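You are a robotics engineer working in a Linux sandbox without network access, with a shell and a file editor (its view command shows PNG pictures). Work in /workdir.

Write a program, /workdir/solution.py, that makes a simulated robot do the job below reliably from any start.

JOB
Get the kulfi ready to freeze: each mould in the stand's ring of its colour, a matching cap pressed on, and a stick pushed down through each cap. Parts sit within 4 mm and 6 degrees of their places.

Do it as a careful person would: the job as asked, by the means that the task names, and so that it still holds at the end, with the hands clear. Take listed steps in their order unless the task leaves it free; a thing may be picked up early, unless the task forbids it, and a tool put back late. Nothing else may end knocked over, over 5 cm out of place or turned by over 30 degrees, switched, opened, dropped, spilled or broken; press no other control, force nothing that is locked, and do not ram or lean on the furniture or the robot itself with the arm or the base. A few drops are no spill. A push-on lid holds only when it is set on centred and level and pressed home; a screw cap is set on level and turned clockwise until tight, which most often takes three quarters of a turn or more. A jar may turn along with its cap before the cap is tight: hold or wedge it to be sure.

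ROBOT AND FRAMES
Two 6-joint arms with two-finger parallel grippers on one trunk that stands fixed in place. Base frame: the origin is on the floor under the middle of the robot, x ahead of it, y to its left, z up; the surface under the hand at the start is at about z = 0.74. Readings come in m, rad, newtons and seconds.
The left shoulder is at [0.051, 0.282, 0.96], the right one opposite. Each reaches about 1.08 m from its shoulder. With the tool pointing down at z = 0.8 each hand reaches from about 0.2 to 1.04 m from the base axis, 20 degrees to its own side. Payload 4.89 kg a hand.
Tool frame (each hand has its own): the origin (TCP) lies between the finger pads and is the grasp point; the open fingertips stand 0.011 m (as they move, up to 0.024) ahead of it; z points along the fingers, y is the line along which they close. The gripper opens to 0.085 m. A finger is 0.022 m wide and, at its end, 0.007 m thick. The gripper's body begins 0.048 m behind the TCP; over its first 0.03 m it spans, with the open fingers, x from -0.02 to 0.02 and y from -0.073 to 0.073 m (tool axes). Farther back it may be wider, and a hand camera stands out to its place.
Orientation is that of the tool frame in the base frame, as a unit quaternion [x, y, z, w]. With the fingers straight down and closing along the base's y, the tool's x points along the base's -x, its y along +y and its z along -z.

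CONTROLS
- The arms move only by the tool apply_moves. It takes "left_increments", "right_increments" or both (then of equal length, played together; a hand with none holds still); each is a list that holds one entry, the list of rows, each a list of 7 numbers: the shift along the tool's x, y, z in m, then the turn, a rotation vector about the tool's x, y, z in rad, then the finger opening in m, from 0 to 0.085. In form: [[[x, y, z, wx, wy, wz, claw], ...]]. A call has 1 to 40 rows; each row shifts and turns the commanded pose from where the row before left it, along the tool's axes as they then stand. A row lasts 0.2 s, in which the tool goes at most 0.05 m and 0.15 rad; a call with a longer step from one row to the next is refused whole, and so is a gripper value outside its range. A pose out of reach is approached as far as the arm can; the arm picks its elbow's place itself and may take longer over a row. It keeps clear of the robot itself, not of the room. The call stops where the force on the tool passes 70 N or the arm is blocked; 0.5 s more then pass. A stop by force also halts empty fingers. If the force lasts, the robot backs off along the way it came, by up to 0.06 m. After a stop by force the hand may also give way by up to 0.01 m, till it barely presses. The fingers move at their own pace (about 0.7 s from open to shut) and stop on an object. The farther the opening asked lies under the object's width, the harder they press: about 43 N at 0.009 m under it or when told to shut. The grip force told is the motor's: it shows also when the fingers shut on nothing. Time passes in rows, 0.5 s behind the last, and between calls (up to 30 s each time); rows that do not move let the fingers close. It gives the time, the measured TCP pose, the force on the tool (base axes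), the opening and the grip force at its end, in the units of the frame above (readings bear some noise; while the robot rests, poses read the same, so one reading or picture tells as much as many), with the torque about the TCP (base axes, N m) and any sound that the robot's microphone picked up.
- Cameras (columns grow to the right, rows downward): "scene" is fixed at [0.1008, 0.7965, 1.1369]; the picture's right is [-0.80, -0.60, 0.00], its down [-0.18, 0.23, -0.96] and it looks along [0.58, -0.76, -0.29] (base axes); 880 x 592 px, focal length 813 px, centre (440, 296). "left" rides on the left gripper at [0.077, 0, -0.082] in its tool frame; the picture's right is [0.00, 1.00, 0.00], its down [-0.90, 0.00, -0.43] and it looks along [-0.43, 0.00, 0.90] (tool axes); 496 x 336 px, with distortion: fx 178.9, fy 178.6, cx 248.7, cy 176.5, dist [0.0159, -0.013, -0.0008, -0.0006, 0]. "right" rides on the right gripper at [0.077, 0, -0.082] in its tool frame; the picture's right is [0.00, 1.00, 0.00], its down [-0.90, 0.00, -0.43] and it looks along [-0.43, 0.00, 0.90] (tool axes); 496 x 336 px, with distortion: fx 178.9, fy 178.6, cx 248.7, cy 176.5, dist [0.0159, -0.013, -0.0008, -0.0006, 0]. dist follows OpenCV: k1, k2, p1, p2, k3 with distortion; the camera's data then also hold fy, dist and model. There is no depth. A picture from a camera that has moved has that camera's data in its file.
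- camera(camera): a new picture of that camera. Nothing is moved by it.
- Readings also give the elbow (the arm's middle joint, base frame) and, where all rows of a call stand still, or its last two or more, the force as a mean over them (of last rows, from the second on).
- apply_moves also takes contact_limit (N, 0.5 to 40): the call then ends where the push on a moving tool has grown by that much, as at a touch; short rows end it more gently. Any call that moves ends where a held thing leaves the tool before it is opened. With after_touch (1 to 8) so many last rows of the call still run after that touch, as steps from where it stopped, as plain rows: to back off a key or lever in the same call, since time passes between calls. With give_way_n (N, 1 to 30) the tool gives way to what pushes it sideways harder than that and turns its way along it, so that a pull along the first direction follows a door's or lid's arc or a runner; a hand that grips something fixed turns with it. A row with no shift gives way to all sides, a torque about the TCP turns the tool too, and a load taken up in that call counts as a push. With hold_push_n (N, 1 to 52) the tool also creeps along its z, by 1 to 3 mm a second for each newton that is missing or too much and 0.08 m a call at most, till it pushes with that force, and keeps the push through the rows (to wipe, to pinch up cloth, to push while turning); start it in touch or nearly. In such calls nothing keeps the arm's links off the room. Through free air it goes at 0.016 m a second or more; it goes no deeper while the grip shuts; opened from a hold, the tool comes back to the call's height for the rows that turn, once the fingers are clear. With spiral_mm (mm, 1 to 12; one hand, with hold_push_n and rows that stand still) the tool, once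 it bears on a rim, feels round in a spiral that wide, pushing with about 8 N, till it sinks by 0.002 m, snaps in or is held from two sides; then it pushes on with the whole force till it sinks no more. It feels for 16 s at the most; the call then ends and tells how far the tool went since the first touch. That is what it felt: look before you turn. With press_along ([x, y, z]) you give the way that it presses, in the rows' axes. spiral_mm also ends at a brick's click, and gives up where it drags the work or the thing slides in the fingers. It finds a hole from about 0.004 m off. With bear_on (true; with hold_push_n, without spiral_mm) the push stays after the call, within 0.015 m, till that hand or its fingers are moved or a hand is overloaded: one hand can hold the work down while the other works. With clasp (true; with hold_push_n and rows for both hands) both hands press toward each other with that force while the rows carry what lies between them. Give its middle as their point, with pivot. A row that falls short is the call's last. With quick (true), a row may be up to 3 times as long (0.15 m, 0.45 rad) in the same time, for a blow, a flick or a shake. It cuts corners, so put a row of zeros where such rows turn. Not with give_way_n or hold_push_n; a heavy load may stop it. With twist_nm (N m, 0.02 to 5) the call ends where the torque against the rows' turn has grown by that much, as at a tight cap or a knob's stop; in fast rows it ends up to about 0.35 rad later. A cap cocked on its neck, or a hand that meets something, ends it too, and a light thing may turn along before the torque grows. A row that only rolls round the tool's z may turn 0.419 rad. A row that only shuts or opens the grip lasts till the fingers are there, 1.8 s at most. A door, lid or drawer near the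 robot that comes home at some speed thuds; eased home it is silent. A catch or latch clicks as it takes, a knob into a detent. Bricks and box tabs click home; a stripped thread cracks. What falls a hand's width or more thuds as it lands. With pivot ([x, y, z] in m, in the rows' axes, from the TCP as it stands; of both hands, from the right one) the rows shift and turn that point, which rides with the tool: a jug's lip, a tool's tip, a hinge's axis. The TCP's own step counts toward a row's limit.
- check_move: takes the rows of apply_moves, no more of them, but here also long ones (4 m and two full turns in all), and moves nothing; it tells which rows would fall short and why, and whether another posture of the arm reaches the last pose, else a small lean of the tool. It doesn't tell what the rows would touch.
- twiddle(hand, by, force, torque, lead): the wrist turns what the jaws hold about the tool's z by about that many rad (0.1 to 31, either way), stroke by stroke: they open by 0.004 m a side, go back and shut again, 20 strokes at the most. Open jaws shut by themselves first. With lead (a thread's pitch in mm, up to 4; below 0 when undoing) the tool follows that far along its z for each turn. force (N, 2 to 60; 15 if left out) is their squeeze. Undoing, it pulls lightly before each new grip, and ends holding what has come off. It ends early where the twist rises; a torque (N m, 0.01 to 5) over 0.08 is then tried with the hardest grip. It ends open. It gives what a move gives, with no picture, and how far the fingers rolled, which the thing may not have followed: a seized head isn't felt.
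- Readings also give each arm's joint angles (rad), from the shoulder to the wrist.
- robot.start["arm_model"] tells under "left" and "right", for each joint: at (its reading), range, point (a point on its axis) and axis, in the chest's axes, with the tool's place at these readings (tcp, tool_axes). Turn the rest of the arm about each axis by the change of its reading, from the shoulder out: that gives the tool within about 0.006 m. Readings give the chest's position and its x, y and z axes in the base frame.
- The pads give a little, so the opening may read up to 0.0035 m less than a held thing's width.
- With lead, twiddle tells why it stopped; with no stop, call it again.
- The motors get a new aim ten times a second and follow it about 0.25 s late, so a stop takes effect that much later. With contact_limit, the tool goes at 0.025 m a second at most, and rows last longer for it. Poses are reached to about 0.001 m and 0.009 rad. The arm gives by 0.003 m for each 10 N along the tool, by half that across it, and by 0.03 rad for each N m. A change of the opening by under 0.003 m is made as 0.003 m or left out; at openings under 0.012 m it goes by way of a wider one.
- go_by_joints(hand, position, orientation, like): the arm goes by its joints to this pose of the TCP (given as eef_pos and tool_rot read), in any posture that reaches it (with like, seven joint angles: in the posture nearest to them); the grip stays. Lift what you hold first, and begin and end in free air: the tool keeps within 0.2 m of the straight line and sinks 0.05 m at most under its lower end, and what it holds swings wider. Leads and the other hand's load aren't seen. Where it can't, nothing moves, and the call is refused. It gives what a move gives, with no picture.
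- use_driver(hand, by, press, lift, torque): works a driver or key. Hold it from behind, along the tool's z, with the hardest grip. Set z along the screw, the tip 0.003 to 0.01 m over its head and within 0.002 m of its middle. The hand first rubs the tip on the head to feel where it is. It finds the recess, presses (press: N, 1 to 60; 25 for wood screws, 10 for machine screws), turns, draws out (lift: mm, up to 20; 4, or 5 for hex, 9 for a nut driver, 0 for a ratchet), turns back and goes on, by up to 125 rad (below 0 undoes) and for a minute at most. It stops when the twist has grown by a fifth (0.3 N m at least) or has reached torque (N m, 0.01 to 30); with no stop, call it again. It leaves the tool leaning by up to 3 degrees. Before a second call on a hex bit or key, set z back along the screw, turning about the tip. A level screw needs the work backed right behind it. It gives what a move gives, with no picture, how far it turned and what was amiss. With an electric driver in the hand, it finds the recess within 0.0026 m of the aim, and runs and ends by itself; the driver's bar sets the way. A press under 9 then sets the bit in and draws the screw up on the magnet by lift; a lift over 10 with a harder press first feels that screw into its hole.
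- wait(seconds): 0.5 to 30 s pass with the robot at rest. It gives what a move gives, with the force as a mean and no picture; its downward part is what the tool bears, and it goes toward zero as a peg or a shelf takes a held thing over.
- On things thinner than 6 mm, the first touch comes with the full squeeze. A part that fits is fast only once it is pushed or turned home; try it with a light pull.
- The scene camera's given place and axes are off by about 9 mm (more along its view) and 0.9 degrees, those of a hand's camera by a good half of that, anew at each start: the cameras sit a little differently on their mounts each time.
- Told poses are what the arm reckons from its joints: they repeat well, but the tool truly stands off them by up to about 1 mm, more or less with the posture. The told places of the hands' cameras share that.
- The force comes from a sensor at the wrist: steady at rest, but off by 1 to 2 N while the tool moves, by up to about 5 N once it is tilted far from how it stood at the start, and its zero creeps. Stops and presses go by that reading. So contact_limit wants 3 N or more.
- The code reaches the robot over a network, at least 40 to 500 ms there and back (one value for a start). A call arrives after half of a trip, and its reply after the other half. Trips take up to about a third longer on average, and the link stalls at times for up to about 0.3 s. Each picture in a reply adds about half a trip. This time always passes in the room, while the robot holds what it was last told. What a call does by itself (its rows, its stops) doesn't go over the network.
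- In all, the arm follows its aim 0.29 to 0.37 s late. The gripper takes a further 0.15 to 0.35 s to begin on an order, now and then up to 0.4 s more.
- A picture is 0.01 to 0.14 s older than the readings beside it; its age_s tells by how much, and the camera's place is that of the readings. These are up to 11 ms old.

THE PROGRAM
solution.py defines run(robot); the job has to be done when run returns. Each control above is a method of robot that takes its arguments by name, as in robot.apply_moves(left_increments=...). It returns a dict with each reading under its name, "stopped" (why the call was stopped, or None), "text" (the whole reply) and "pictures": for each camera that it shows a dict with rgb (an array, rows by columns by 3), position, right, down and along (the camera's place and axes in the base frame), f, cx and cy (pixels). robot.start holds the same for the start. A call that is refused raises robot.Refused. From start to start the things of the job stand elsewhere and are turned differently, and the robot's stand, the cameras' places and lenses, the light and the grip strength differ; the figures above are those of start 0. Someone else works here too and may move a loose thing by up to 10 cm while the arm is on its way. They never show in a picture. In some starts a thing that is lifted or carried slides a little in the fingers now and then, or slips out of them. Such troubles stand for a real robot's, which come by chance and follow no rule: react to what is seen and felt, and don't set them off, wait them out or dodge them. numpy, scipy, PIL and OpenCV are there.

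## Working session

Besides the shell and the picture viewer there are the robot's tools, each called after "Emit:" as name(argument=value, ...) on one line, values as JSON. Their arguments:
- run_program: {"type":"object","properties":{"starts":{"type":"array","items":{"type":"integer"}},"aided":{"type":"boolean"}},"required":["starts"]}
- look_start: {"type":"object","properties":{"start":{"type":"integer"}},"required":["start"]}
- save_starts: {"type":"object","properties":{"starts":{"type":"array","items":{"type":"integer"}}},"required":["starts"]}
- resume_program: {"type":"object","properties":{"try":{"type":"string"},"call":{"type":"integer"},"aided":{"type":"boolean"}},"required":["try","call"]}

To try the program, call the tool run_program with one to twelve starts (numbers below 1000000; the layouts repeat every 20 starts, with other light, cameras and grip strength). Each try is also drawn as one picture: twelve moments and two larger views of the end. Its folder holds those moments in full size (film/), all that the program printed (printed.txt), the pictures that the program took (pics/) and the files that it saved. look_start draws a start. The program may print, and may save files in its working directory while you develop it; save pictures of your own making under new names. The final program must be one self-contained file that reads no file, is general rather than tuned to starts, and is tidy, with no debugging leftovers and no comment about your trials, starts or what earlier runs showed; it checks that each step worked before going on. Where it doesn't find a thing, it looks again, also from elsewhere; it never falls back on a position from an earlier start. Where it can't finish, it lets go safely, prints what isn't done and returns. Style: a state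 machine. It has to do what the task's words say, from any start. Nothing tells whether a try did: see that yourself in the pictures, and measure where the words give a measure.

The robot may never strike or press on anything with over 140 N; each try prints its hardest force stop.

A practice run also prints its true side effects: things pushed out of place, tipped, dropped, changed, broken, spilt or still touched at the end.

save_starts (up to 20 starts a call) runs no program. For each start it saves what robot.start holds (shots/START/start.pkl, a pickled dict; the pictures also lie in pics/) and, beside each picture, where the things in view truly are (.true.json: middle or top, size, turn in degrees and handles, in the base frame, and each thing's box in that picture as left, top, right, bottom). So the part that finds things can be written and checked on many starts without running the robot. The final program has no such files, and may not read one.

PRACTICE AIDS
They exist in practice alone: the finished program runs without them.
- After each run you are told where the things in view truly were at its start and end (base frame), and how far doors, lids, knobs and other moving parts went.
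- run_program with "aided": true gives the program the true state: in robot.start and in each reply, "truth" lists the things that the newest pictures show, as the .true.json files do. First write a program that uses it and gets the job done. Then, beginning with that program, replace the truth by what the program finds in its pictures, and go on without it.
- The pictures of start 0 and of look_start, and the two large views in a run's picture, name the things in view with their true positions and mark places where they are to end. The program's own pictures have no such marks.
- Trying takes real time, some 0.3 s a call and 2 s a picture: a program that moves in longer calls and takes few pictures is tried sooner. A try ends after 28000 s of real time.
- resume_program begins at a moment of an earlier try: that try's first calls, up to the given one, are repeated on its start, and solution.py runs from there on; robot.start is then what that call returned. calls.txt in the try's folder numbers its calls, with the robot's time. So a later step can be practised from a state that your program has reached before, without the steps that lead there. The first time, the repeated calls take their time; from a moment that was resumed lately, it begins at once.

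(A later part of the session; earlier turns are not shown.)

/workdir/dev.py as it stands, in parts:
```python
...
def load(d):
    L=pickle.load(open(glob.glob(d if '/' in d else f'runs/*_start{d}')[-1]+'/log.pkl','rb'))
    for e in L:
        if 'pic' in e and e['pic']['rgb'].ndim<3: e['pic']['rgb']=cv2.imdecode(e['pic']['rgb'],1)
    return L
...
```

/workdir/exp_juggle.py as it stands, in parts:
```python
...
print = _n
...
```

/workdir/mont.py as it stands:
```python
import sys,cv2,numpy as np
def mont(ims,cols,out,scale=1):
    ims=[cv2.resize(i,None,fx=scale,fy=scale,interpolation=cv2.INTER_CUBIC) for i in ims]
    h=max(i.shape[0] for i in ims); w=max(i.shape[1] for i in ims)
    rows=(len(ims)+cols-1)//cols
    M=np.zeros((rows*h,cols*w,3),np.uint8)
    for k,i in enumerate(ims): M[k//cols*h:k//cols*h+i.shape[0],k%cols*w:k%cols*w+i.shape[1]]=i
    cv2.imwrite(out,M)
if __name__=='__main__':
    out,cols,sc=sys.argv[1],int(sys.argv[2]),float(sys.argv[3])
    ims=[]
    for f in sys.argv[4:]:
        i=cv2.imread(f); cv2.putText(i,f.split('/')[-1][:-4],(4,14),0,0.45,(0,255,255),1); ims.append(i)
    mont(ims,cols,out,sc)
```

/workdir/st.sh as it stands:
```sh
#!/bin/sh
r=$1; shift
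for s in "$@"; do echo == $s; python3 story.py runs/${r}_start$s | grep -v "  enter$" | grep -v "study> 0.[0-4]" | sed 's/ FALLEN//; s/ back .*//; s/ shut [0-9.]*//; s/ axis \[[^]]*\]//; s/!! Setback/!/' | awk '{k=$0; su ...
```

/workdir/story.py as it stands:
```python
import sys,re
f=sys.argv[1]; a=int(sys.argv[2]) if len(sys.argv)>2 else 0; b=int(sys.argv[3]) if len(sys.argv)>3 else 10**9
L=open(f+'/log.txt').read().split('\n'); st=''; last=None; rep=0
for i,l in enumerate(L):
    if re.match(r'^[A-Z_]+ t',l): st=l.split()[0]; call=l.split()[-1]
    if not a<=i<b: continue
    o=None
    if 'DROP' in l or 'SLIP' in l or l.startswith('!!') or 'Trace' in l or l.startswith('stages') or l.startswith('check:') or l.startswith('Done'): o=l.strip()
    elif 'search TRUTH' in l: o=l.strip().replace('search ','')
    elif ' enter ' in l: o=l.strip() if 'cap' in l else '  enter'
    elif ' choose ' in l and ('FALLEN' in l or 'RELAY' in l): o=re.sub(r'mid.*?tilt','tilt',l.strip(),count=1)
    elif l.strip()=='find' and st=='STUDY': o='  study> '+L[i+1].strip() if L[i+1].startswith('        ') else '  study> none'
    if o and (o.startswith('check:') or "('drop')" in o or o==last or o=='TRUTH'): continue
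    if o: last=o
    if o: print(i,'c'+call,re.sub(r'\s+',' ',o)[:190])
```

Emit:
run_program(starts=[96,97,98,99,100,101,102,103], aided=true)

```text
start 96: the program ran to its end; ended at 756 s after 310 calls; force stops 0; side effects: none; picture: runs/020_start96/film.png
truly, at the start (base frame, m): round kulfi stand middle [0.729, 0.1, 0.79], turned -89.0 degrees; green kulfi mould middle [0.701, 0.41, 0.795], turned -89.0 degrees; kulfi stick middle [0.84, -0.1, 0.81], turned -90.0 degrees; orange kulfi mould middle [0.787, 0.336, 0.795], turned -89.0 degrees; kulfi stick middle [0.84, -0.136, 0.81], turned -90.0 degrees; pink kulfi mould middle [0.703, 0.26, 0.795], turned -89.0 degrees; kulfi stick middle [0.84, -0.172, 0.81], turned -90.0 degrees; green kulfi mould middle [0.702, 0.335, 0.795], turned -89.0 degrees; kulfi stick middle [0.84, -0.208, 0.81], turned -90.0 degrees; orange kulfi mould middle [0.788, 0.261, 0.795], turned -89.0 degrees; kulfi stick middle [0.84, -0.244, 0.81], turned -90.0 degrees; pink kulfi mould middle [0.786, 0.411, 0.795], turned -89.0 degrees; kulfi stick middle [0.84, -0.28, 0.81], turned -90.0 degrees; green kulfi cap middle [0.677, -0.268, 0.758], turned 90.0 degrees; orange kulfi cap middle [0.749, -0.06, 0.756], turned -173.0 degrees; pink kulfi cap middle [0.677, -0.19, 0.758], turned 90.0 degrees
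truly, at the end (base frame, m): round kulfi stand middle [0.609, 0.061, 0.79], turned 168.0 degrees; green kulfi mould middle [0.701, 0.41, 0.795], turned -89.0 degrees; kulfi stick middle [0.84, -0.1, 0.81], turned -90.0 degrees; orange kulfi mould middle [0.787, 0.336, 0.795], turned -89.0 degrees; kulfi stick middle [0.84, -0.136, 0.81], turned -90.0 degrees; pink kulfi mould middle [0.703, 0.26, 0.795], turned -89.0 degrees; kulfi stick middle [0.84, -0.172, 0.81], turned -90.0 degrees; green kulfi mould middle [0.702, 0.335, 0.795], turned -89.0 degrees; kulfi stick middle [0.84, -0.208, 0.81], turned -90.0 degrees; orange kulfi mould middle [0.788, 0.261, 0.795], turned -89.0 degrees; kulfi stick middle [0.84, -0.244, 0.81], turned -90.0 degrees; kulfi stick middle [0.84, -0.28, 0.81], turned -90.0 degrees; green kulfi cap middle [0.677, -0.268, 0.758], turned 90.0 degrees; orange kulfi cap middle [0.749, -0.06, 0.756], turned -173.0 degrees; pink kulfi cap middle [0.677, -0.19, 0.758], turned 90.0 degrees; green kulfi cap middle [0.789, -0.166, 0.758], turned 176.0 degrees
cap 4 drops

start 97: the program ran to its end; ended at 761 s after 306 calls; force stops 0; side effects: none; picture: runs/020_start97/film.png
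truly, at the start (base frame, m): round kulfi stand middle [0.654, 0.219, 0.79], turned -99.0 degrees; green kulfi mould middle [0.642, 0.56, 0.795], turned -90.0 degrees; kulfi stick middle [0.797, 0.05, 0.81], turned -87.0 degrees; orange kulfi mould middle [0.727, 0.485, 0.795], turned -90.0 degrees; kulfi stick middle [0.798, 0.014, 0.81], turned -87.0 degrees; pink kulfi mould middle [0.642, 0.41, 0.795], turned -90.0 degrees; kulfi stick middle [0.8, -0.022, 0.81], turned -87.0 degrees; green kulfi mould middle [0.642, 0.485, 0.795], turned -90.0 degrees; kulfi stick middle [0.802, -0.058, 0.81], turned -87.0 degrees; orange kulfi mould middle [0.727, 0.41, 0.795], turned -90.0 degrees; kulfi stick middle [0.804, -0.094, 0.81], turned -87.0 degrees; pink kulfi mould middle [0.727, 0.56, 0.795], turned -90.0 degrees; kulfi stick middle [0.806, -0.13, 0.81], turned -87.0 degrees; green kulfi cap middle [0.641, -0.172, 0.757], turned 77.0 degrees; orange kulfi cap middle [0.739, 0.059, 0.758], turned -80.0 degrees; pink kulfi cap middle [0.625, -0.041, 0.758], turned -165.0 degrees
truly, at the end (base frame, m): round kulfi stand middle [0.654, 0.219, 0.79], turned -99.0 degrees; kulfi stick middle [0.797, 0.05, 0.81], turned -87.0 degrees; orange kulfi mould middle [0.727, 0.485, 0.795], turned -90.0 degrees; kulfi stick middle [0.798, 0.014, 0.81], turned -87.0 degrees; pink kulfi mould middle [0.642, 0.41, 0.795], turned -90.0 degrees; kulfi stick middle [0.8, -0.022, 0.81], turned -87.0 degrees; green kulfi mould middle [0.642, 0.485, 0.795], turned -90.0 degrees; kulfi stick middle [0.802, -0.058, 0.81], turned -87.0 degrees; orange kulfi mould middle [0.727, 0.41, 0.795], turned -90.0 degrees; kulfi stick middle [0.804, -0.094, 0.81], turned -87.0 degrees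; pink kulfi mould middle [0.727, 0.56, 0.795], turned -90.0 degrees; kulfi stick middle [0.806, -0.13, 0.81], turned -87.0 degrees; green kulfi cap middle [0.642, -0.172, 0.757], turned 77.0 degrees; orange kulfi cap middle [0.739, 0.059, 0.758], turned -80.0 degrees; pink kulfi cap middle [0.443, 0.05, 0.75], turned 66.0 degrees; green kulfi cap middle [0.807, 0.098, 0.755], turned -6.0 degrees
cap 4 drops

start 98: the program ran to its end; ended at 1461 s after 492 calls; force stops 0; side effects: none; picture: runs/020_start98/film.png
truly, at the start (base frame, m): round kulfi stand middle [0.598, 0.186, 0.79], turned -104.0 degrees; green kulfi mould middle [0.591, 0.51, 0.795], turned -89.0 degrees; kulfi stick middle [0.74, 0.0, 0.81], turned -90.0 degrees; orange kulfi mould middle [0.677, 0.436, 0.795], turned -89.0 degrees; kulfi stick middle [0.74, -0.036, 0.81], turned -90.0 degrees; pink kulfi mould middle [0.593, 0.36, 0.795], turned -89.0 degrees; kulfi stick middle [0.74, -0.072, 0.81], turned -90.0 degrees; green kulfi mould middle [0.592, 0.435, 0.795], turned -89.0 degrees; kulfi stick middle [0.74, -0.108, 0.81], turned -90.0 degrees; orange kulfi mould middle [0.678, 0.361, 0.795], turned -89.0 degrees; kulfi stick middle [0.74, -0.144, 0.81], turned -90.0 degrees; pink kulfi mould middle [0.676, 0.511, 0.795], turned -89.0 degrees; kulfi stick middle [0.74, -0.18, 0.81], turned -90.0 degrees; green kulfi cap middle [0.581, -0.214, 0.757], turned -140.0 degrees; orange kulfi cap middle [0.655, 0.007, 0.758], turned -85.0 degrees; pink kulfi cap middle [0.577, -0.09, 0.758], turned 90.0 degrees
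truly, at the end (base frame, m): round kulfi stand middle [0.598, 0.186, 0.79], turned -104.0 degrees; green kulfi mould middle [0.589, 0.513, 0.795], turned -92.0 degrees; kulfi stick middle [0.631, 0.28, 0.743], turned -82.0 degrees; orange kulfi mould middle [0.672, 0.435, 0.795], turned -92.0 degrees; kulfi stick middle [0.741, -0.036, 0.81], turned -90.0 degrees; pink kulfi mould middle [0.585, 0.362, 0.795], turned -91.0 degrees; kulfi stick middle [0.741, -0.072, 0.81], turned -90.0 degrees; green kulfi mould middle [0.587, 0.437, 0.795], turned -92.0 degrees; kulfi stick middle [0.74, -0.108, 0.81], turned -90.0 degrees; orange kulfi mould middle [0.67, 0.36, 0.795], turned -91.0 degrees; kulfi stick middle [0.74, -0.144, 0.81], turned -90.0 degrees; pink kulfi mould middle [0.673, 0.51, 0.795], turned -92.0 degrees; kulfi stick middle [0.74, -0.18, 0.81], turned -90.0 degrees; green kulfi cap middle [0.581, -0.214, 0.757], turned -140.0 degrees; orange kulfi cap middle [0.656, 0.007, 0.758], turned -85.0 degrees; pink kulfi cap middle [0.577, -0.09, 0.758], turned 90.0 degrees
stick 2 drops

start 99: the program ran to its end; ended at 823 s after 307 calls; force stops 0; side effects: none; picture: runs/020_start99/film.png
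truly, at the start (base frame, m): round kulfi stand middle [0.685, 0.186, 0.79], turned -94.0 degrees; green kulfi mould middle [0.642, 0.51, 0.795], turned -90.0 degrees; kulfi stick middle [0.79, 0.0, 0.81], turned -90.0 degrees; orange kulfi mould middle [0.727, 0.435, 0.795], turned -90.0 degrees; kulfi stick middle [0.79, -0.036, 0.81], turned -90.0 degrees; pink kulfi mould middle [0.642, 0.36, 0.795], turned -90.0 degrees; kulfi stick middle [0.79, -0.072, 0.81], turned -90.0 degrees; green kulfi mould middle [0.642, 0.435, 0.795], turned -90.0 degrees; kulfi stick middle [0.79, -0.108, 0.81], turned -90.0 degrees; orange kulfi mould middle [0.727, 0.36, 0.795], turned -90.0 degrees; kulfi stick middle [0.79, -0.144, 0.81], turned -90.0 degrees; pink kulfi mould middle [0.727, 0.51, 0.795], turned -90.0 degrees; kulfi stick middle [0.79, -0.18, 0.81], turned -90.0 degrees; green kulfi cap middle [0.62, -0.199, 0.758], turned 120.0 degrees; orange kulfi cap middle [0.655, 0.05, 0.754], turned -90.0 degrees; pink kulfi cap middle [0.6, -0.127, 0.758], turned 91.0 degrees
truly, at the end (base frame, m): round kulfi stand middle [0.685, 0.186, 0.79], turned -94.0 degrees; green kulfi mould middle [0.642, 0.51, 0.795], turned -90.0 degrees; kulfi stick middle [0.79, 0.0, 0.81], turned -90.0 degrees; orange kulfi mould middle [0.727, 0.435, 0.795], turned -90.0 degrees; kulfi stick middle [0.79, -0.036, 0.81], turned -90.0 degrees; pink kulfi mould middle [0.642, 0.36, 0.795], turned -90.0 degrees; kulfi stick middle [0.79, -0.072, 0.81], turned -90.0 degrees; green kulfi mould middle [0.642, 0.435, 0.795], turned -90.0 degrees; kulfi stick middle [0.79, -0.108, 0.81], turned -90.0 degrees; orange kulfi mould middle [0.727, 0.36, 0.795], turned -90.0 degrees; kulfi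 stick middle [0.476, 0.153, 0.743], turned 0.0 degrees; pink kulfi mould middle [0.727, 0.51, 0.795], turned -90.0 degrees; kulfi stick middle [0.79, -0.18, 0.81], turned -90.0 degrees; green kulfi cap middle [0.62, -0.199, 0.758], turned 120.0 degrees; orange kulfi cap middle [0.655, 0.05, 0.754], turned -90.0 degrees; pink kulfi cap middle [0.6, -0.127, 0.758], turned 91.0 degrees
stick 4 drops

start 100: the program ran to its end; ended at 977 s after 343 calls; force stops 0; side effects: none; picture: runs/020_start100/film.png
truly, at the start (base frame, m): round kulfi stand middle [0.58, 0.134, 0.79], turned -89.0 degrees; green kulfi mould middle [0.542, 0.46, 0.795], turned -90.0 degrees; kulfi stick middle [0.69, -0.05, 0.81], turned -90.0 degrees; orange kulfi mould middle [0.627, 0.385, 0.795], turned -90.0 degrees; kulfi stick middle [0.69, -0.086, 0.81], turned -90.0 degrees; pink kulfi mould middle [0.542, 0.31, 0.795], turned -90.0 degrees; kulfi stick middle [0.69, -0.122, 0.81], turned -90.0 degrees; green kulfi mould middle [0.542, 0.385, 0.795], turned -90.0 degrees; kulfi stick middle [0.69, -0.158, 0.81], turned -90.0 degrees; orange kulfi mould middle [0.627, 0.31, 0.795], turned -90.0 degrees; kulfi stick middle [0.69, -0.194, 0.81], turned -90.0 degrees; pink kulfi mould middle [0.627, 0.46, 0.795], turned -90.0 degrees; kulfi stick middle [0.69, -0.23, 0.81], turned -90.0 degrees; green kulfi cap middle [0.514, -0.248, 0.758], turned 156.0 degrees; orange kulfi cap middle [0.589, -0.01, 0.756], turned 72.0 degrees; pink kulfi cap middle [0.527, -0.14, 0.758], turned 90.0 degrees
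truly, at the end (base frame, m): round kulfi stand middle [0.58, 0.134, 0.79], turned -89.0 degrees; green kulfi mould middle [0.541, 0.464, 0.795], turned -89.0 degrees; kulfi stick middle [0.38, 0.05, 0.743], turned 0.0 degrees; orange kulfi mould middle [0.628, 0.391, 0.795], turned -89.0 degrees; kulfi stick middle [0.689, -0.086, 0.81], turned -90.0 degrees; pink kulfi mould middle [0.545, 0.314, 0.795], turned -89.0 degrees; kulfi stick middle [0.689, -0.122, 0.81], turned -90.0 degrees; green kulfi mould middle [0.543, 0.389, 0.795], turned -89.0 degrees; kulfi stick middle [0.689, -0.158, 0.81], turned -90.0 degrees; orange kulfi mould middle [0.629, 0.316, 0.795], turned -89.0 degrees; kulfi stick middle [0.69, -0.194, 0.81], turned -90.0 degrees; pink kulfi mould middle [0.626, 0.466, 0.795], turned -89.0 degrees; kulfi stick middle [0.69, -0.23, 0.81], turned -90.0 degrees; green kulfi cap middle [0.514, -0.248, 0.758], turned 156.0 degrees; orange kulfi cap middle [0.588, -0.01, 0.756], turned 71.0 degrees; pink kulfi cap middle [0.526, -0.14, 0.758], turned 90.0 degrees
stick 4 drops

start 101: the program ran to its end; ended at 1508 s after 613 calls; force stops 1, the hardest at 70 N; side effects: none; picture: runs/020_start101/film.png
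truly, at the start (base frame, m): round kulfi stand middle [0.58, 0.239, 0.79], turned -90.0 degrees; green kulfi mould middle [0.542, 0.56, 0.795], turned -90.0 degrees; kulfi stick middle [0.69, 0.05, 0.81], turned -90.0 degrees; orange kulfi mould middle [0.627, 0.485, 0.795], turned -90.0 degrees; kulfi stick middle [0.69, 0.014, 0.81], turned -90.0 degrees; pink kulfi mould middle [0.542, 0.41, 0.795], turned -90.0 degrees; kulfi stick middle [0.69, -0.022, 0.81], turned -90.0 degrees; green kulfi mould middle [0.542, 0.485, 0.795], turned -90.0 degrees; kulfi stick middle [0.69, -0.058, 0.81], turned -90.0 degrees; orange kulfi mould middle [0.627, 0.41, 0.795], turned -90.0 degrees; kulfi stick middle [0.69, -0.094, 0.81], turned -90.0 degrees; pink kulfi mould middle [0.627, 0.56, 0.795], turned -90.0 degrees; kulfi stick middle [0.69, -0.13, 0.81], turned -90.0 degrees; green kulfi cap middle [0.48, -0.15, 0.755], turned 116.0 degrees; orange kulfi cap middle [0.643, 0.092, 0.755], turned -72.0 degrees; pink kulfi cap middle [0.497, -0.025, 0.758], turned 161.0 degrees
truly, at the end (base frame, m): round kulfi stand middle [0.58, 0.239, 0.79], turned -90.0 degrees; green kulfi mould middle [0.543, 0.561, 0.795], turned -90.0 degrees; kulfi stick middle [0.69, 0.05, 0.81], turned -90.0 degrees; orange kulfi mould middle [0.628, 0.485, 0.795], turned -90.0 degrees; kulfi stick middle [0.69, 0.014, 0.81], turned -90.0 degrees; pink kulfi mould middle [0.543, 0.41, 0.795], turned -90.0 degrees; kulfi stick middle [0.69, -0.022, 0.81], turned -90.0 degrees; green kulfi mould middle [0.543, 0.485, 0.795], turned -90.0 degrees; kulfi stick middle [0.69, -0.058, 0.81], turned -90.0 degrees; orange kulfi mould middle [0.628, 0.41, 0.795], turned -90.0 degrees; kulfi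 stick middle [0.69, -0.094, 0.81], turned -90.0 degrees; pink kulfi mould middle [0.375, 0.148, 0.757], turned 156.0 degrees; kulfi stick middle [0.69, -0.13, 0.81], turned -90.0 degrees; green kulfi cap middle [0.48, -0.15, 0.755], turned 116.0 degrees; orange kulfi cap middle [0.643, 0.092, 0.755], turned -72.0 degrees; pink kulfi cap middle [0.497, -0.025, 0.758], turned 161.0 degrees
mould 4 drops

start 102: the program ran to its end; ended at 790 s after 283 calls; force stops 0; side effects: none; picture: runs/020_start102/film.png
truly, at the start (base frame, m): round kulfi stand middle [0.634, 0.217, 0.79], turned -86.0 degrees; green kulfi mould middle [0.588, 0.566, 0.795], turned -87.0 degrees; kulfi stick middle [0.74, 0.042, 0.81], turned -86.0 degrees; orange kulfi mould middle [0.677, 0.496, 0.795], turned -87.0 degrees; kulfi stick middle [0.743, 0.006, 0.81], turned -86.0 degrees; pink kulfi mould middle [0.596, 0.416, 0.795], turned -87.0 degrees; kulfi stick middle [0.745, -0.029, 0.81], turned -86.0 degrees; green kulfi mould middle [0.592, 0.491, 0.795], turned -87.0 degrees; kulfi stick middle [0.748, -0.065, 0.81], turned -86.0 degrees; orange kulfi mould middle [0.681, 0.421, 0.795], turned -87.0 degrees; kulfi stick middle [0.75, -0.101, 0.81], turned -86.0 degrees; pink kulfi mould middle [0.673, 0.571, 0.795], turned -87.0 degrees; kulfi stick middle [0.753, -0.137, 0.81], turned -86.0 degrees; green kulfi cap middle [0.589, -0.137, 0.758], turned 94.0 degrees; orange kulfi cap middle [0.669, 0.021, 0.758], turned 139.0 degrees; pink kulfi cap middle [0.584, -0.059, 0.758], turned 94.0 degrees
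truly, at the end (base frame, m): round kulfi stand middle [0.634, 0.222, 0.79], turned -86.0 degrees; green kulfi mould middle [0.588, 0.566, 0.795], turned -87.0 degrees; kulfi stick middle [0.76, 0.027, 0.81], turned -97.0 degrees; orange kulfi mould middle [0.677, 0.496, 0.795], turned -87.0 degrees; kulfi stick middle [0.758, -0.007, 0.81], turned -90.0 degrees; pink kulfi mould middle [0.596, 0.416, 0.795], turned -87.0 degrees; kulfi stick middle [0.758, -0.043, 0.81], turned -90.0 degrees; green kulfi mould middle [0.592, 0.491, 0.795], turned -87.0 degrees; kulfi stick middle [0.758, -0.078, 0.81], turned -90.0 degrees; orange kulfi mould middle [0.681, 0.421, 0.795], turned -87.0 degrees; kulfi stick middle [0.758, -0.114, 0.81], turned -90.0 degrees; pink kulfi mould middle [0.424, -0.05, 0.757], turned -27.0 degrees; kulfi stick middle [0.758, -0.15, 0.81], turned -90.0 degrees; green kulfi cap middle [0.595, -0.139, 0.758], turned 90.0 degrees; orange kulfi cap middle [0.685, 0.013, 0.758], turned 135.0 degrees; pink kulfi cap middle [0.594, -0.061, 0.758], turned 90.0 degrees
mould 4 drops

start 103: the program ran to its end; ended at 1102 s after 358 calls; force stops 0; side effects: none; picture: runs/020_start103/film.png
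truly, at the start (base frame, m): round kulfi stand middle [0.544, 0.154, 0.79], turned -92.0 degrees; green kulfi mould middle [0.542, 0.51, 0.795], turned -90.0 degrees; kulfi stick middle [0.69, 0.0, 0.81], turned -90.0 degrees; orange kulfi mould middle [0.627, 0.435, 0.795], turned -90.0 degrees; kulfi stick middle [0.69, -0.036, 0.81], turned -90.0 degrees; pink kulfi mould middle [0.542, 0.36, 0.795], turned -90.0 degrees; kulfi stick middle [0.69, -0.072, 0.81], turned -90.0 degrees; green kulfi mould middle [0.542, 0.435, 0.795], turned -90.0 degrees; kulfi stick middle [0.69, -0.108, 0.81], turned -90.0 degrees; orange kulfi mould middle [0.627, 0.36, 0.795], turned -90.0 degrees; kulfi stick middle [0.69, -0.144, 0.81], turned -90.0 degrees; pink kulfi mould middle [0.627, 0.51, 0.795], turned -90.0 degrees; kulfi stick middle [0.69, -0.18, 0.81], turned -90.0 degrees; green kulfi cap middle [0.491, -0.204, 0.755], turned 113.0 degrees; orange kulfi cap middle [0.607, -0.012, 0.758], turned 90.0 degrees; pink kulfi cap middle [0.514, -0.086, 0.758], turned -147.0 degrees
truly, at the end (base frame, m): round kulfi stand middle [0.602, 0.213, 0.79], turned -91.0 degrees; green kulfi mould middle [0.542, 0.51, 0.795], turned -90.0 degrees; kulfi stick middle [0.69, 0.0, 0.81], turned -90.0 degrees; orange kulfi mould middle [0.628, 0.435, 0.795], turned -90.0 degrees; kulfi stick middle [0.69, -0.036, 0.81], turned -90.0 degrees; pink kulfi mould middle [0.543, 0.36, 0.795], turned -90.0 degrees; kulfi stick middle [0.69, -0.072, 0.81], turned -90.0 degrees; green kulfi mould middle [0.542, 0.435, 0.795], turned -90.0 degrees; kulfi stick middle [0.69, -0.108, 0.81], turned -90.0 degrees; orange kulfi mould middle [0.628, 0.36, 0.795], turned -90.0 degrees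; kulfi stick middle [0.69, -0.144, 0.81], turned -90.0 degrees; pink kulfi mould middle [0.602, 0.119, 0.757], turned 91.0 degrees; kulfi stick middle [0.69, -0.18, 0.81], turned -90.0 degrees; green kulfi cap middle [0.491, -0.204, 0.755], turned 113.0 degrees; orange kulfi cap middle [0.607, -0.012, 0.758], turned 90.0 degrees; pink kulfi cap middle [0.514, -0.086, 0.758], turned -147.0 degrees
mould 2 drops
```

```bash
cd /workdir; sed -i "s/elif 'search TRUTH' in l/elif 'best_nudge' in l: o=re.sub(r'mid.*way','way',l.strip())\n    elif 'search TRUTH' in l/" story.py; ./st.sh 020 98 101 103 | cut -c1-125
```

```text
== 98
45 c50 TRUTH green cap [0.581, -0.214, 0.757] 19;
63 c77 DROP stick at [0.492 0.141 0.806] bearing -175 171.8
71 c82  study> 1.03 stick mid [0.492 0.19 0.745] tilt 88 err [-0.9 1.0 2.3] ttilt 90
80 c96 best_nudge right stick way [ 1. -0.05 0. ] start [0.466 0.188 0.766]
81 c96 DROP inward 0.03507
94 c104  study> 1.02 stick mid [0.493 0.191 0.746] tilt 91 err [-0.3 1.9 3.0] ttilt 90
103 c117 DROP nudge forced r 0.1049 takeable True
104 c117 best_nudge right stick way [-0.68 -0.74 0. ] start [0.505 0.216 0.767]
117 c127  study> 1.13 stick mid [0.457 0.185 0.744] tilt 90 err [0.1 -0.4 1.2] ttilt 90
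126 c141 choose left stick tilt 90 err [0.1 -0.4 1.2] ttilt 90 ring 4 lean 0.75 depth 0.02
140 c150 DROP stick at [0.7 0.218 0.806] bearing 37 400.4
148 c156  study> 0.82 stick mid [0.687 0.231 0.745] tilt 93
157 c168 best_nudge left stick way [-0.89 -0.45 0. ] start [0.71 0.244 0.767]
158 c168 DROP inward 0.02947
171 c176  study> 0.67 stick mid [0.686 0.232 0.745] tilt 90
180 c189 DROP nudge forced r 0.09972 takeable False
181 c189 best_nudge left stick way [ 0.99 -0.15 0. ] start [0.697 0.196 0.77 ]
194 c196  study> 0.82 stick mid [0.675 0.245 0.743] tilt 90 err [6.7 -10.4 0.4] ttilt 90
203 c209 DROP nudge r 0.09738 takeable False
204 c209 best_nudge left stick way [ 0.85 -0.53 0. ] start [0.651 0.261 0.768]
214 c213  study> 0.82 stick mid [0.672 0.248 0.744] tilt 91 err [4.0 -6.7 0.6] ttilt 90
223 c225 DROP nudge r 0.09765 takeable False
224 c225 best_nudge left stick way [-0.22 0.98 0. ] start [0.711 0.173 0.767]
237 c232  study> 0.68 stick mid [0.633 0.241 0.748] tilt 91 err [-0.9 0.2 0.3] ttilt 90
246 c245 DROP nudge r 0.06636 takeable False
247 c245 best_nudge left stick way [-0.63 0.78 0. ] start [0.705 0.215 0.771]
301 c285 TRUTH stick [0.631, 0.28, 0.743] 90; green cap [0.581, -0.214, 0.757] 19;
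322 c319  study> 0.59 stick mid [0.709 0.385 0.814] tilt 87
335 c331  study> 0.65 stick mid [0.539 0.424 0.752] tilt 97
348 c343  study> 0.50 stick mid [ 0.749 -0.072 0.809] tilt 3 err [8.3 -0.2 -0.9] ttilt 0
361 c356  study> 0.65 stick mid [0.537 0.379 0.763] tilt 79
374 c369 DROP nudge r 0.2456 takeable False
375 c369 best_nudge left stick way [-0.93 0.36 0. ] start [0.558 0.424 0.767]
385 c372  study> 0.77 stick mid [0.548 0.406 0.744] tilt 89
394 c384 DROP nudge r 0.2263 takeable False
395 c384 best_nudge left stick way [-0.94 -0.33 0. ] start [0.564 0.369 0.766]
405 c387  study> 0.70 stick mid [0.537 0.405 0.765] tilt 72
414 c399 DROP nudge r 0.2272 takeable False
415 c399 best_nudge left stick way [-0.96 0.29 0. ] start [0.556 0.406 0.768]
425 c402  study> 0.76 stick mid [0.549 0.486 0.744] tilt 90
434 c415 DROP nudge r 0.3046 takeable False
435 c415 best_nudge left stick way [-1. -0.02 0. ] start [0.567 0.495 0.767]
445 c418  study> 0.72 stick mid [0.549 0.484 0.746] tilt 93
454 c430 DROP nudge r 0.3023 takeable False
455 c430 best_nudge left stick way [-1. 0. 0.] start [0.559 0.492 0.766]
465 c433  study> 0.72 stick mid [0.549 0.485 0.745] tilt 88
474 c445 DROP nudge r 0.3028 takeable False
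475 c445 best_nudge left stick way [-1. -0.02 0. ] start [0.566 0.545 0.766]
485 c448  study> 0.71 stick mid [0.549 0.482 0.745] tilt 92
494 c460 DROP nudge r 0.3007 takeable False
495 c460 best_nudge left stick way [-0.71 0.7 0. ] start [0.567 0.471 0.766]
505 c463  study> 0.61 stick mid [0.549 0.478 0.744] tilt 91
514 c475 DROP nudge r 0.2962 takeable False
515 c475 best_nudge left stick way [-1. -0.02 0. ] start [0.569 0.434 0.766]
525 c479  study> 0.73 stick mid [0.547 0.408 0.744] tilt 89
537 c491 stages [0, 0, 0, 0, 0, 0] {(2, 3): 0, (2, 0): 30, (2, 4): 0}
== 101
47 c56 SLIP from [0.5419 0.5599 0.8459] at [0.541 0.5594 0.9081] to [0.5419 0.5599 0.9896] None 107.5
49 c56 !('the part slipped out of the left hand')
86 c95 DROP pink mould at [0.457 0.192 0.795] bearing -147 188
94 c99  study> 1.00 pink mould mid [0.474 0.225 0.756] tilt 78 err [0.5 0.6 -1.2] ttilt 78
99 c111 best_nudge right pink mould way [0.99 0.14 0. ] start [0.42 0.223 0.765]
100 c111 DROP nudge forced r 0.1054 takeable True
101 c111 best_nudge right pink mould way [-0.18 -0.98 0. ] start [0.475 0.262 0.766]
114 c120  study> 1.16 pink mould mid [0.464 0.165 0.756] tilt 78 err [-0.2 -0.1 -0.6] ttilt 78
119 c134 choose right pink mould tilt 78 err [-0.2 -0.1 -0.6] ttilt 78 ring 0 lean 1.57 depth 0.05 RELAY
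127 c134 SLIP from [0.4508 0.1601 0.7729] at [0.4509 0.1594 0.8536] to [0.4508 0.1601 0.8529] None 327.3
129 c134 !('the part slipped out of the right hand')
165 c166 TRUTH pink mould [0.442, 0.221, 0.757] 78; green cap [0.48, -0.15, 0.755] 12; orange cap [0.643, 0.092, 0.755] 14;
173 c185  study> 1.29 pink mould mid [0.442 0.222 0.757] tilt 79 err [0.3 1.1 -0.2] ttilt 78
178 c197 choose right pink mould tilt 79 err [0.3 1.1 -0.2] ttilt 78 ring 0 lean 1.57 depth 0.05 RELAY
198 c212  study> 1.38 pink mould mid [0.38 0.143 0.756] tilt 79 err [-0.9 1.5 -0.5] ttilt 78
203 c226 choose right pink mould tilt 79 err [-0.9 1.5 -0.5] ttilt 78 ring 3 lean 0.85 depth 0.008
216 c236 DROP pink mould at [0.463 0.311 0.795] bearing 137 571.9
224 c241  study> 1.31 pink mould mid [0.444 0.313 0.757] tilt 79 err [-0.7 1.1 -0.2] ttilt 78
229 c255 best_nudge right pink mould way [ 0.88 -0.48 0. ] start [0.407 0.331 0.767]
230 c255 DROP inward 0.06989
243 c264  study> 1.11 pink mould mid [0.484 0.292 0.757] tilt 78 err [-0.9 1.3 0.1] ttilt 78
248 c278 DROP nudge forced r 0.1086 takeable False
249 c278 best_nudge right pink mould way [-0.6 0.8 0. ] start [0.481 0.229 0.767]
262 c286  study> 1.18 pink mould mid [0.471 0.316 0.757] tilt 76 err [-0.6 -0.7 0.3] ttilt 78
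267 c300 choose right pink mould tilt 76 err [-0.6 -0.7 0.3] ttilt 78 ring 0 lean 1.57 depth 0.05 RELAY
287 c314  study> 1.37 pink mould mid [0.38 0.148 0.756] tilt 79 err [-1.1 1.4 -0.7] ttilt 78
292 c328 choose right pink mould tilt 79 err [-1.1 1.4 -0.7] ttilt 78 ring 3 lean 0.85 depth 0.008
305 c337 DROP pink mould at [0.689 0.212 0.795] bearing -1 872.8
320 c356 best_nudge left pink mould way [-0.99 0.15 0. ] start [0.697 0.219 0.766]
321 c356 DROP nudge forced r 0.0655 takeable False
322 c356 best_nudge left pink mould way [0.65 0.76 0. ] start [0.654 0.18 0.767]
374 c397 TRUTH pink mould [0.653, 0.253, 0.76] 74; green cap [0.48, -0.15, 0.755] 12; orange cap [0.643, 0.092, 0.755] 14;
389 c429 !('the left hand was stopped: stopped in row 8 (left hand): the force on the tool passed its limit at 70 N (the read
450 c501 choose left pink mould tilt 77 err [-2.8 -1.5 -2.2] ttilt 74 ring 0 lean -2 depth 0.05 RELAY
470 c516  study> 1.38 pink mould mid [0.379 0.143 0.757] tilt 78 err [-0.4 1.2 0.0] ttilt 78
476 c530 choose right pink mould tilt 78 err [-0.4 1.2 0.0] ttilt 78 ring 3 lean 0.75 depth 0.008
485 c530 SLIP from [0.3786 0.1887 0.8588] at [0.3793 0.1891 0.9501] to [0.3786 0.1887 0.9884] thud 1337
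487 c530 !('the part slipped out of the right hand')
522 c565 TRUTH pink mould [0.426, 0.16, 0.757] 78; green cap [0.48, -0.15, 0.755] 12; orange cap [0.643, 0.092, 0.755] 14;
530 c585  study> 1.33 pink mould mid [0.426 0.162 0.757] tilt 79 err [-0.4 1.9 0.2] ttilt 78
535 c598 choose right pink mould tilt 79 err [-0.4 1.9 0.2] ttilt 78 ring 3 lean 0.85 depth 0.008
545 c608 ALL DROPS DONE
552 c612 stages [0, 0, 0, 0, 0, 0] {(0, 4): 1, (0, 3): 1, (0, 0): 13, None: 1}
== 103
51 c61 DROP pink mould at [0.467 0.064 0.795] bearing -118 124
59 c66  study> 1.07 pink mould mid [0.458 0.066 0.757] tilt 79 err [0.8 0.7 -0.1] ttilt 78
64 c78 best_nudge left pink mould way [0.7 0.72 0. ] start [0.429 0.034 0.766]
65 c78 DROP inward 0.0362
78 c85  study> 1.04 pink mould mid [0.478 0.084 0.757] tilt 77 err [0.8 0.0 -0.0] ttilt 78
84 c99 DROP nudge forced r 0.09662 takeable False
85 c99 best_nudge left pink mould way [-1. -0.08 0. ] start [0.546 0.053 0.766]
98 c106  study> 1.14 pink mould mid [0.428 0.095 0.756] tilt 79 err [0.0 -0.8 -0.9] ttilt 78
104 c118 choose left pink mould tilt 79 err [0.0 -0.8 -0.9] ttilt 78 ring 0 lean 0.4 depth 0.008
117 c126 DROP pink mould at [0.594 0.051 0.795] bearing -76 304
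125 c131  study> 1.23 pink mould mid [0.595 0.099 0.758] tilt 77 err [-1.9 0.7 1.4] ttilt 78
131 c143 best_nudge left pink mould way [-0.68 0.74 0. ] start [0.645 0.054 0.766]
132 c143 DROP nudge forced r 0.07538 takeable False
133 c143 best_nudge left pink mould way [0.76 0.65 0. ] start [0.608 0.054 0.767]
146 c149  study> 1.01 pink mould mid [0.597 0.107 0.758] tilt 76 err [-1.7 0.9 1.3] ttilt 78
152 c161 DROP nudge r 0.07124 takeable False
153 c161 best_nudge left pink mould way [0.84 0.54 0. ] start [0.598 0.065 0.766]
166 c169  study> 0.90 pink mould mid [0.599 0.119 0.759] tilt 79 err [-2.8 0.2 1.7] ttilt 78
171 c181 DROP nudge r 0.06528 takeable False
172 c181 best_nudge left pink mould way [ 0.1 -0.99 0. ] start [0.641 0.157 0.767]
182 c184  study> 1.03 pink mould mid [0.6 0.119 0.76 ] tilt 78 err [-1.7 0.5 2.6] ttilt 78
187 c197 DROP nudge r 0.0661 takeable False
188 c197 best_nudge left pink mould way [-0.27 -0.96 0. ] start [0.652 0.156 0.767]
198 c200  study> 1.02 pink mould mid [0.599 0.119 0.76 ] tilt 79 err [-3.2 0.2 2.9] ttilt 78
203 c213 DROP nudge r 0.06496 takeable False
204 c213 best_nudge left pink mould way [-0.64 -0.77 0. ] start [0.662 0.148 0.767]
214 c216  study> 1.01 pink mould mid [0.598 0.12 0.759] tilt 79 err [-3.5 0.5 1.7] ttilt 78
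219 c229 DROP nudge r 0.06453 takeable False
220 c229 best_nudge left pink mould way [-0.63 -0.77 0. ] start [0.661 0.149 0.767]
230 c232  study> 1.00 pink mould mid [0.598 0.119 0.76 ] tilt 79 err [-4.4 0.4 3.2] ttilt 78
235 c245 DROP nudge r 0.06387 takeable False
236 c245 best_nudge left pink mould way [ 0.09 -1. 0. ] start [0.639 0.157 0.767]
246 c248  study> 1.03 pink mould mid [0.599 0.119 0.759] tilt 78 err [-3.4 0.1 2.2] ttilt 78
251 c260 DROP nudge r 0.06488 takeable False
252 c260 best_nudge left pink mould way [-0.63 -0.78 0. ] start [0.661 0.149 0.767]
262 c265  study> 1.01 pink mould mid [0.599 0.119 0.758] tilt 78 err [-2.8 0.4 1.4] ttilt 78
267 c277 DROP nudge r 0.06519 takeable False
268 c277 best_nudge left pink mould way [-0.62 -0.78 0. ] start [0.661 0.15 0.767]
278 c281  study> 1.00 pink mould mid [0.598 0.12 0.759] tilt 78 err [-4.1 0.6 1.8] ttilt 78
283 c293 DROP nudge r 0.06396 takeable False
284 c293 best_nudge left pink mould way [-0.63 -0.78 0. ] start [0.66 0.15 0.767]
294 c296  study> 1.00 pink mould mid [0.599 0.12 0.759] tilt 78 err [-3.1 0.5 1.8] ttilt 78
299 c309 DROP nudge r 0.06485 takeable False
300 c309 best_nudge left pink mould way [-0.64 -0.77 0. ] start [0.662 0.149 0.767]
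310 c312  study> 1.00 pink mould mid [0.599 0.119 0.759] tilt 78 err [-2.8 0.2 2.0] ttilt 78
315 c325 DROP nudge r 0.06524 takeable False
316 c325 best_nudge left pink mould way [-0.63 -0.77 0. ] start [0.662 0.149 0.767]
326 c328  study> 1.00 pink mould mid [0.599 0.12 0.759] tilt 79 err [-3.2 0.7 1.6] ttilt 78
331 c340 DROP nudge r 0.06468 takeable False
332 c340 best_nudge left pink mould way [-0.63 -0.78 0. ] start [0.661 0.15 0.767]
342 c344  study> 1.00 pink mould mid [0.598 0.119 0.76 ] tilt 80 err [-3.6 0.1 2.8] ttilt 78
350 c356 stages [0, 0, 0, 0, 0, 0] {(0, 3): 0, (0, 0): 30}
```

```bash
cd /workdir; cat > t46.py <<'E'
from dev import *
for s in sys.argv[2:]:
    L=pickle.load(open('runs/%s_start%s/log.pkl'%(sys.argv[1],s),'rb')); last={}
    for i,e in enumerate(L):
        for t in e['truth'] or []:
            n=t['name']
            if 'stand' in n: k=n
            elif 'stick' in n and t['centre'][2]>0.8 and t['centre'][1]<-0.1 and t is min([u for u in e['truth'] if 'stick' in u['name']],key=lambda u:u['centre'][1]) and len([u for u in e['truth'] if 'stick' in u['name']])==6: k='laststick'
            else: continue
            c=np.array(t['centre'])
            if k in last and np.linalg.norm(c-last[k][1])>0.003: print(s,k,'between look',last[k][0],'and',i,e['tag'],last[k][1],'->',c)
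            last[k]=(i,c)
E
python3 t46.py 020 96 102 103; sed -n 375,392p runs/020_start101/log.txt | cut -c1-260
```

```text
96 round kulfi stand between look 64 and 65 examine [0.729 0.1   0.79 ] -> [0.609 0.061 0.79 ]
102 round kulfi stand between look 24 and 25 study [0.634 0.217 0.79 ] -> [0.634 0.221 0.79 ]
102 laststick between look 54 and 55 study [ 0.753 -0.137  0.81 ] -> [ 0.758 -0.15   0.81 ]
103 round kulfi stand between look 30 and 31 study [0.545 0.154 0.79 ] -> [0.605 0.207 0.79 ]
103 round kulfi stand between look 48 and 49 study [0.605 0.207 0.79 ] -> [0.604 0.213 0.79 ]
    search TRUTH pink mould [0.653, 0.253, 0.76] 74; green cap [0.48, -0.15, 0.755] 12; orange cap [0.643, 0.092, 0.755] 14;
STUDY t 1033 call 417
  look 130 left [0.6546 0.2763 0.9193]
  look 131 left [0.6281 0.2698 0.9198]
  look 132 left [0.6212 0.2461 0.9194]
  look 133 left [0.6397 0.2267 0.9194]
  look 134 left [0.7035 0.236  0.9194]
  look 135 left [0.7137 0.232  0.9192]
    find 
        0.26 pink mould mid [0.651 0.252 0.759] axis [-0.95 -0.15  0.27] tilt 74 FALLEN err [-2.5 -1.2 -0.9] ttilt 74 
        0.01 pink mould mid [0.676 0.237 0.935] axis [-0.93  0.36  0.05] tilt 87 FALLEN  
        0.00 pink mould mid [ 0.688 -0.174  0.787] axis [ 0.45 -0.83  0.33] tilt 71 FALLEN 
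STUDY t 1076 call 429
  look 136 left [0.7658 0.2567 0.9193]
    send None stopped in row 8 (left hand): the force on the tool passed its limit at 70 N (the readings are from after the stop); the commanded pose is now the measured one [0.9108 0.2356 0.9324] [-7.9  0.5  4.6]
!! Setback('the left hand was stopped: stopped in row 8 (left hand): the force on the tool passed its limit at 70 N (the readings are from after the stop); the commanded pose is now the measured one')
study: the left hand was stopped: stopped in row 8 (left hand): the force on the tool passed its limit at 70 N (the readings are from after the stop); the commanded pose is now the measured one
RECOVER t 1086 call 432
```

```bash
cd /workdir; sed -n 366,374p runs/020_start101/log.txt | cut -c1-200; sed -n 392,404p runs/020_start101/log.txt | cut -c1-200; grep -n "look 64\|look 65" runs/020_start96/log.txt; awk '/look 64 /,/look 65 /' runs/020_start96/log.txt | cut -c1-170; awk '/look 30 /,/look 31 /' runs/020_start103/log.txt | cut -c1-170;  awk '/look 54 /,/look 55 /' runs/020_start102/log.txt | cut -c1-170; grep -n "apply_moves\|camera" runs/020_start101/calls.txt | sed -n 426,434p
```

```text
    find_sticks 6
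    find_discs mould g g p o o
    find_discs cap g p g o o p
    find 
        0.42 pink mould mid [0.646 0.252 0.764] axis [-0.95 -0.15  0.29] tilt 73 FALLEN err [-7.1 -0.9 3.5] ttilt 74 
        0.33 pink mould mid [1.006 0.235 0.851] axis [-0.38  0.36 -0.85] tilt 148 FALLEN  
        0.12 pink mould mid [0.908 0.219 0.866] axis [-0.59  0.39 -0.71] tilt 135 FALLEN  
        0.00 pink mould mid [ 0.831 -0.15   0.888] axis [ 0.32 -0.8  -0.51] tilt 120 FALLEN  
        -0.44 pink mould mid [0.791 0.332 0.783] axis [-0.34 -0.49  0.8 ] tilt 37 FALLEN 
RECOVER t 1086 call 432
LOCATE t 1086 call 432
  look 137 left [0.587  0.2001 1.0305]
    fit_stand sup 0.86/360 [0.5789 0.2391 0.818 ] d [1.9 -0.9 0.0] 0.0
SURVEY t 1091 call 435
  look 138 left [0.5065 0.2354 1.0308]
  look 139 left [0.669  0.2353 1.0302]
  look 140 left [0.6699 0.4754 1.0306]
  look 141 left [0.5071 0.4757 1.03  ]
  look 142 right [0.507  0.0248 1.0302]
  look 143 right [0.6695 0.0247 1.0301]
  look 144 right [ 0.6692 -0.1948  1.0307]
  look 145 right [ 0.5061 -0.1956  1.0307]
203:  look 64 right [0.6748 0.0088 0.8224]
222:  look 65 right [ 0.5825 -0.0131  0.9187]
  look 64 right [0.6748 0.0088 0.8224]
    fit_part 2 orange cap sup 0.88/126 [0.6774 0.014  0.7507] d [-0.4 -0.9 -0.1] tilt 0.8 
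    fit_part 1 orange cap sup 0.92/63 [0.6773 0.0139 0.7507] d [-0.1 -0.1 -0.0] tilt 0.8 
    bore_shade 0.55
    bore_shade 0.14
GRASP t 484 call 191
    feel False [0.6755 0.0081 0.8071] left [0.5 -0.1 -0.0] F [-0.3 -0.4  0.7]
    feel False [0.6755 0.0081 0.8071] left [0.5 -0.1 -0.0] F [-0.3 -0.4  0.7]
    trimmed [-0.5 0.1 0.0]
    feel True [0.6748 0.0072 0.7775] left [0.7 -0.6 7.4] F [-0.1 -0.6  1.3]
    grip 0.004 0.0141 37.3
SET_DOWN t 495.9 call 197
    aim_at orange cap mid [0.519 0.05  0.752] axis [0. 0. 1.] tilt 0  back [-0.2031 -0.2081  0.9568]
    feel True [0.5136 0.0452 0.8564] left [0.0 0.7 86.2] F [0.1 0.  1. ]
    grip 0.028 0.0279 0.1
STUDY t 507.1 call 201
CHOOSE t 507.1 call 201
    choose right orange cap mid [0.519 0.05  0.752] axis [0. 0. 1.] tilt 0  ring 2 lean 0 depth -0 shut 0.004  back [-0. -0.  1.]
EXAMINE t 507.1 call 201
  look 65 right [ 0.5825 -0.0131  0.9187]
  look 30 left [ 0.5585 -0.0239  0.9193]
    find 
        1.07 pink mould mid [0.458 0.066 0.757] axis [ 0.84 -0.51  0.2 ] tilt 79 FALLEN err [0.8 0.7 -0.1] ttilt 78
    enter pink mould mid [0.458 0.066 0.757] axis [ 0.84 -0.51  0.2 ] tilt 79 FALLEN err [0.8 0.7 -0.1] ttilt 78
STUDY t 144.4 call 78
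CHOOSE t 144.4 call 78
    best_nudge left pink mould mid [0.458 0.066 0.757] axis [ 0.84 -0.51  0.2 ] tilt 79 FALLEN err [0.8 0.7 -0.1] ttilt 78 way [0.7  0.72 0.  ] start [0.429 0.034 0.766] 
    DROP inward 0.0362
NUDGE t 144.4 call 78
    feel False [0.4236 0.0081 0.7955] left [-1.2 0.8 -0.6] F [ 1.1 -1.   0. ]
    feel False [0.4275 0.0297 0.7698] left [-0.9 0.1 -0.9] F [ 1.  -2.2 -0.5]
    feel False [0.4284 0.0345 0.7656] left [-0.6 1.0 -0.6] F [ 1.  -2.  -0.2]
    feel False [0.4533 0.0599 0.7656] left [-1.0 0.4 -0.6] F [ 2.  -1.2  0.5]
STUDY t 171.2 call 85
  look 31 left [0.4934 0.1036 0.9194]
  look 54 left [0.7332 0.1456 0.92  ]
    find 
        0.72 pink mould mid [0.694 0.164 0.761] axis [-0.73  0.63  0.25] tilt 76 FALLEN err [-2.5 1.7 1.2] ttilt 74 
        0.00 pink mould mid [0.822 0.127 0.967] axis [ 0.59 -0.37  0.72] tilt 44 FALLEN 
    enter pink mould mid [0.694 0.164 0.761] axis [-0.73  0.63  0.25] tilt 76 FALLEN err [-2.5 1.7 1.2] ttilt 74
STUDY t 434.8 call 171
CHOOSE t 434.8 call 171
    choose left pink mould mid [0.694 0.164 0.761] axis [-0.73  0.63  0.25] tilt 76 FALLEN err [-2.5 1.7 1.2] ttilt 74 ring 0 lean -2 depth 0.05 shut 0.026 RELAY back [ 0
GRASP t 434.8 call 171
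    feel False [0.722  0.1395 0.8132] left [0.9 -1.3 0.6] F [-1.1  1.1 -1.3]
    feel False [0.7058 0.1538 0.7855] left [1.3 -1.3 0.1] F [-0.9  0.8 -0.9]
    trimmed [-1.3 1.3 0.0]
    feel False [0.7017 0.1578 0.7724] left [1.1 -0.9 0.6] F [-0.4  0.9 -0.9]
    grip 0.026 0.0341 28.8
    feel False [0.7533 0.1123 0.774 ] left [0.2 -0.2 -0.8] F [-0.6  1.  -2. ]
    feel False [0.7527 0.1129 0.798 ] left [-0.4 0.4 -56.8] F [-0.5  1.1 -2.2]
SET_DOWN t 470.5 call 181
    aim_at pink mould mid [ 0.423 -0.05   0.774] axis [ 0.    0.99 -0.1 ] tilt 96 FALLEN  back [ 0.     -0.3186  0.9479]
    feel True [ 0.4236 -0.054   0.7773] left [1.1 0.9 3.5] F [-0.1  0.7 -1. ]
    grip 0.046 0.046 0
STUDY t 490.1 call 186
  look 55 left [ 0.4378 -0.0374  0.9206]
426:426 1074.2 s apply_moves
427:427 1074.3 s camera
428:428 1076.5 s apply_moves
429:429 1076.6 s camera
430:430 1083.9 s apply_moves
431:431 1084.0 s camera
432:432 1086.5 s apply_moves
433:433 1089.7 s apply_moves
434:434 1090.9 s apply_moves
```

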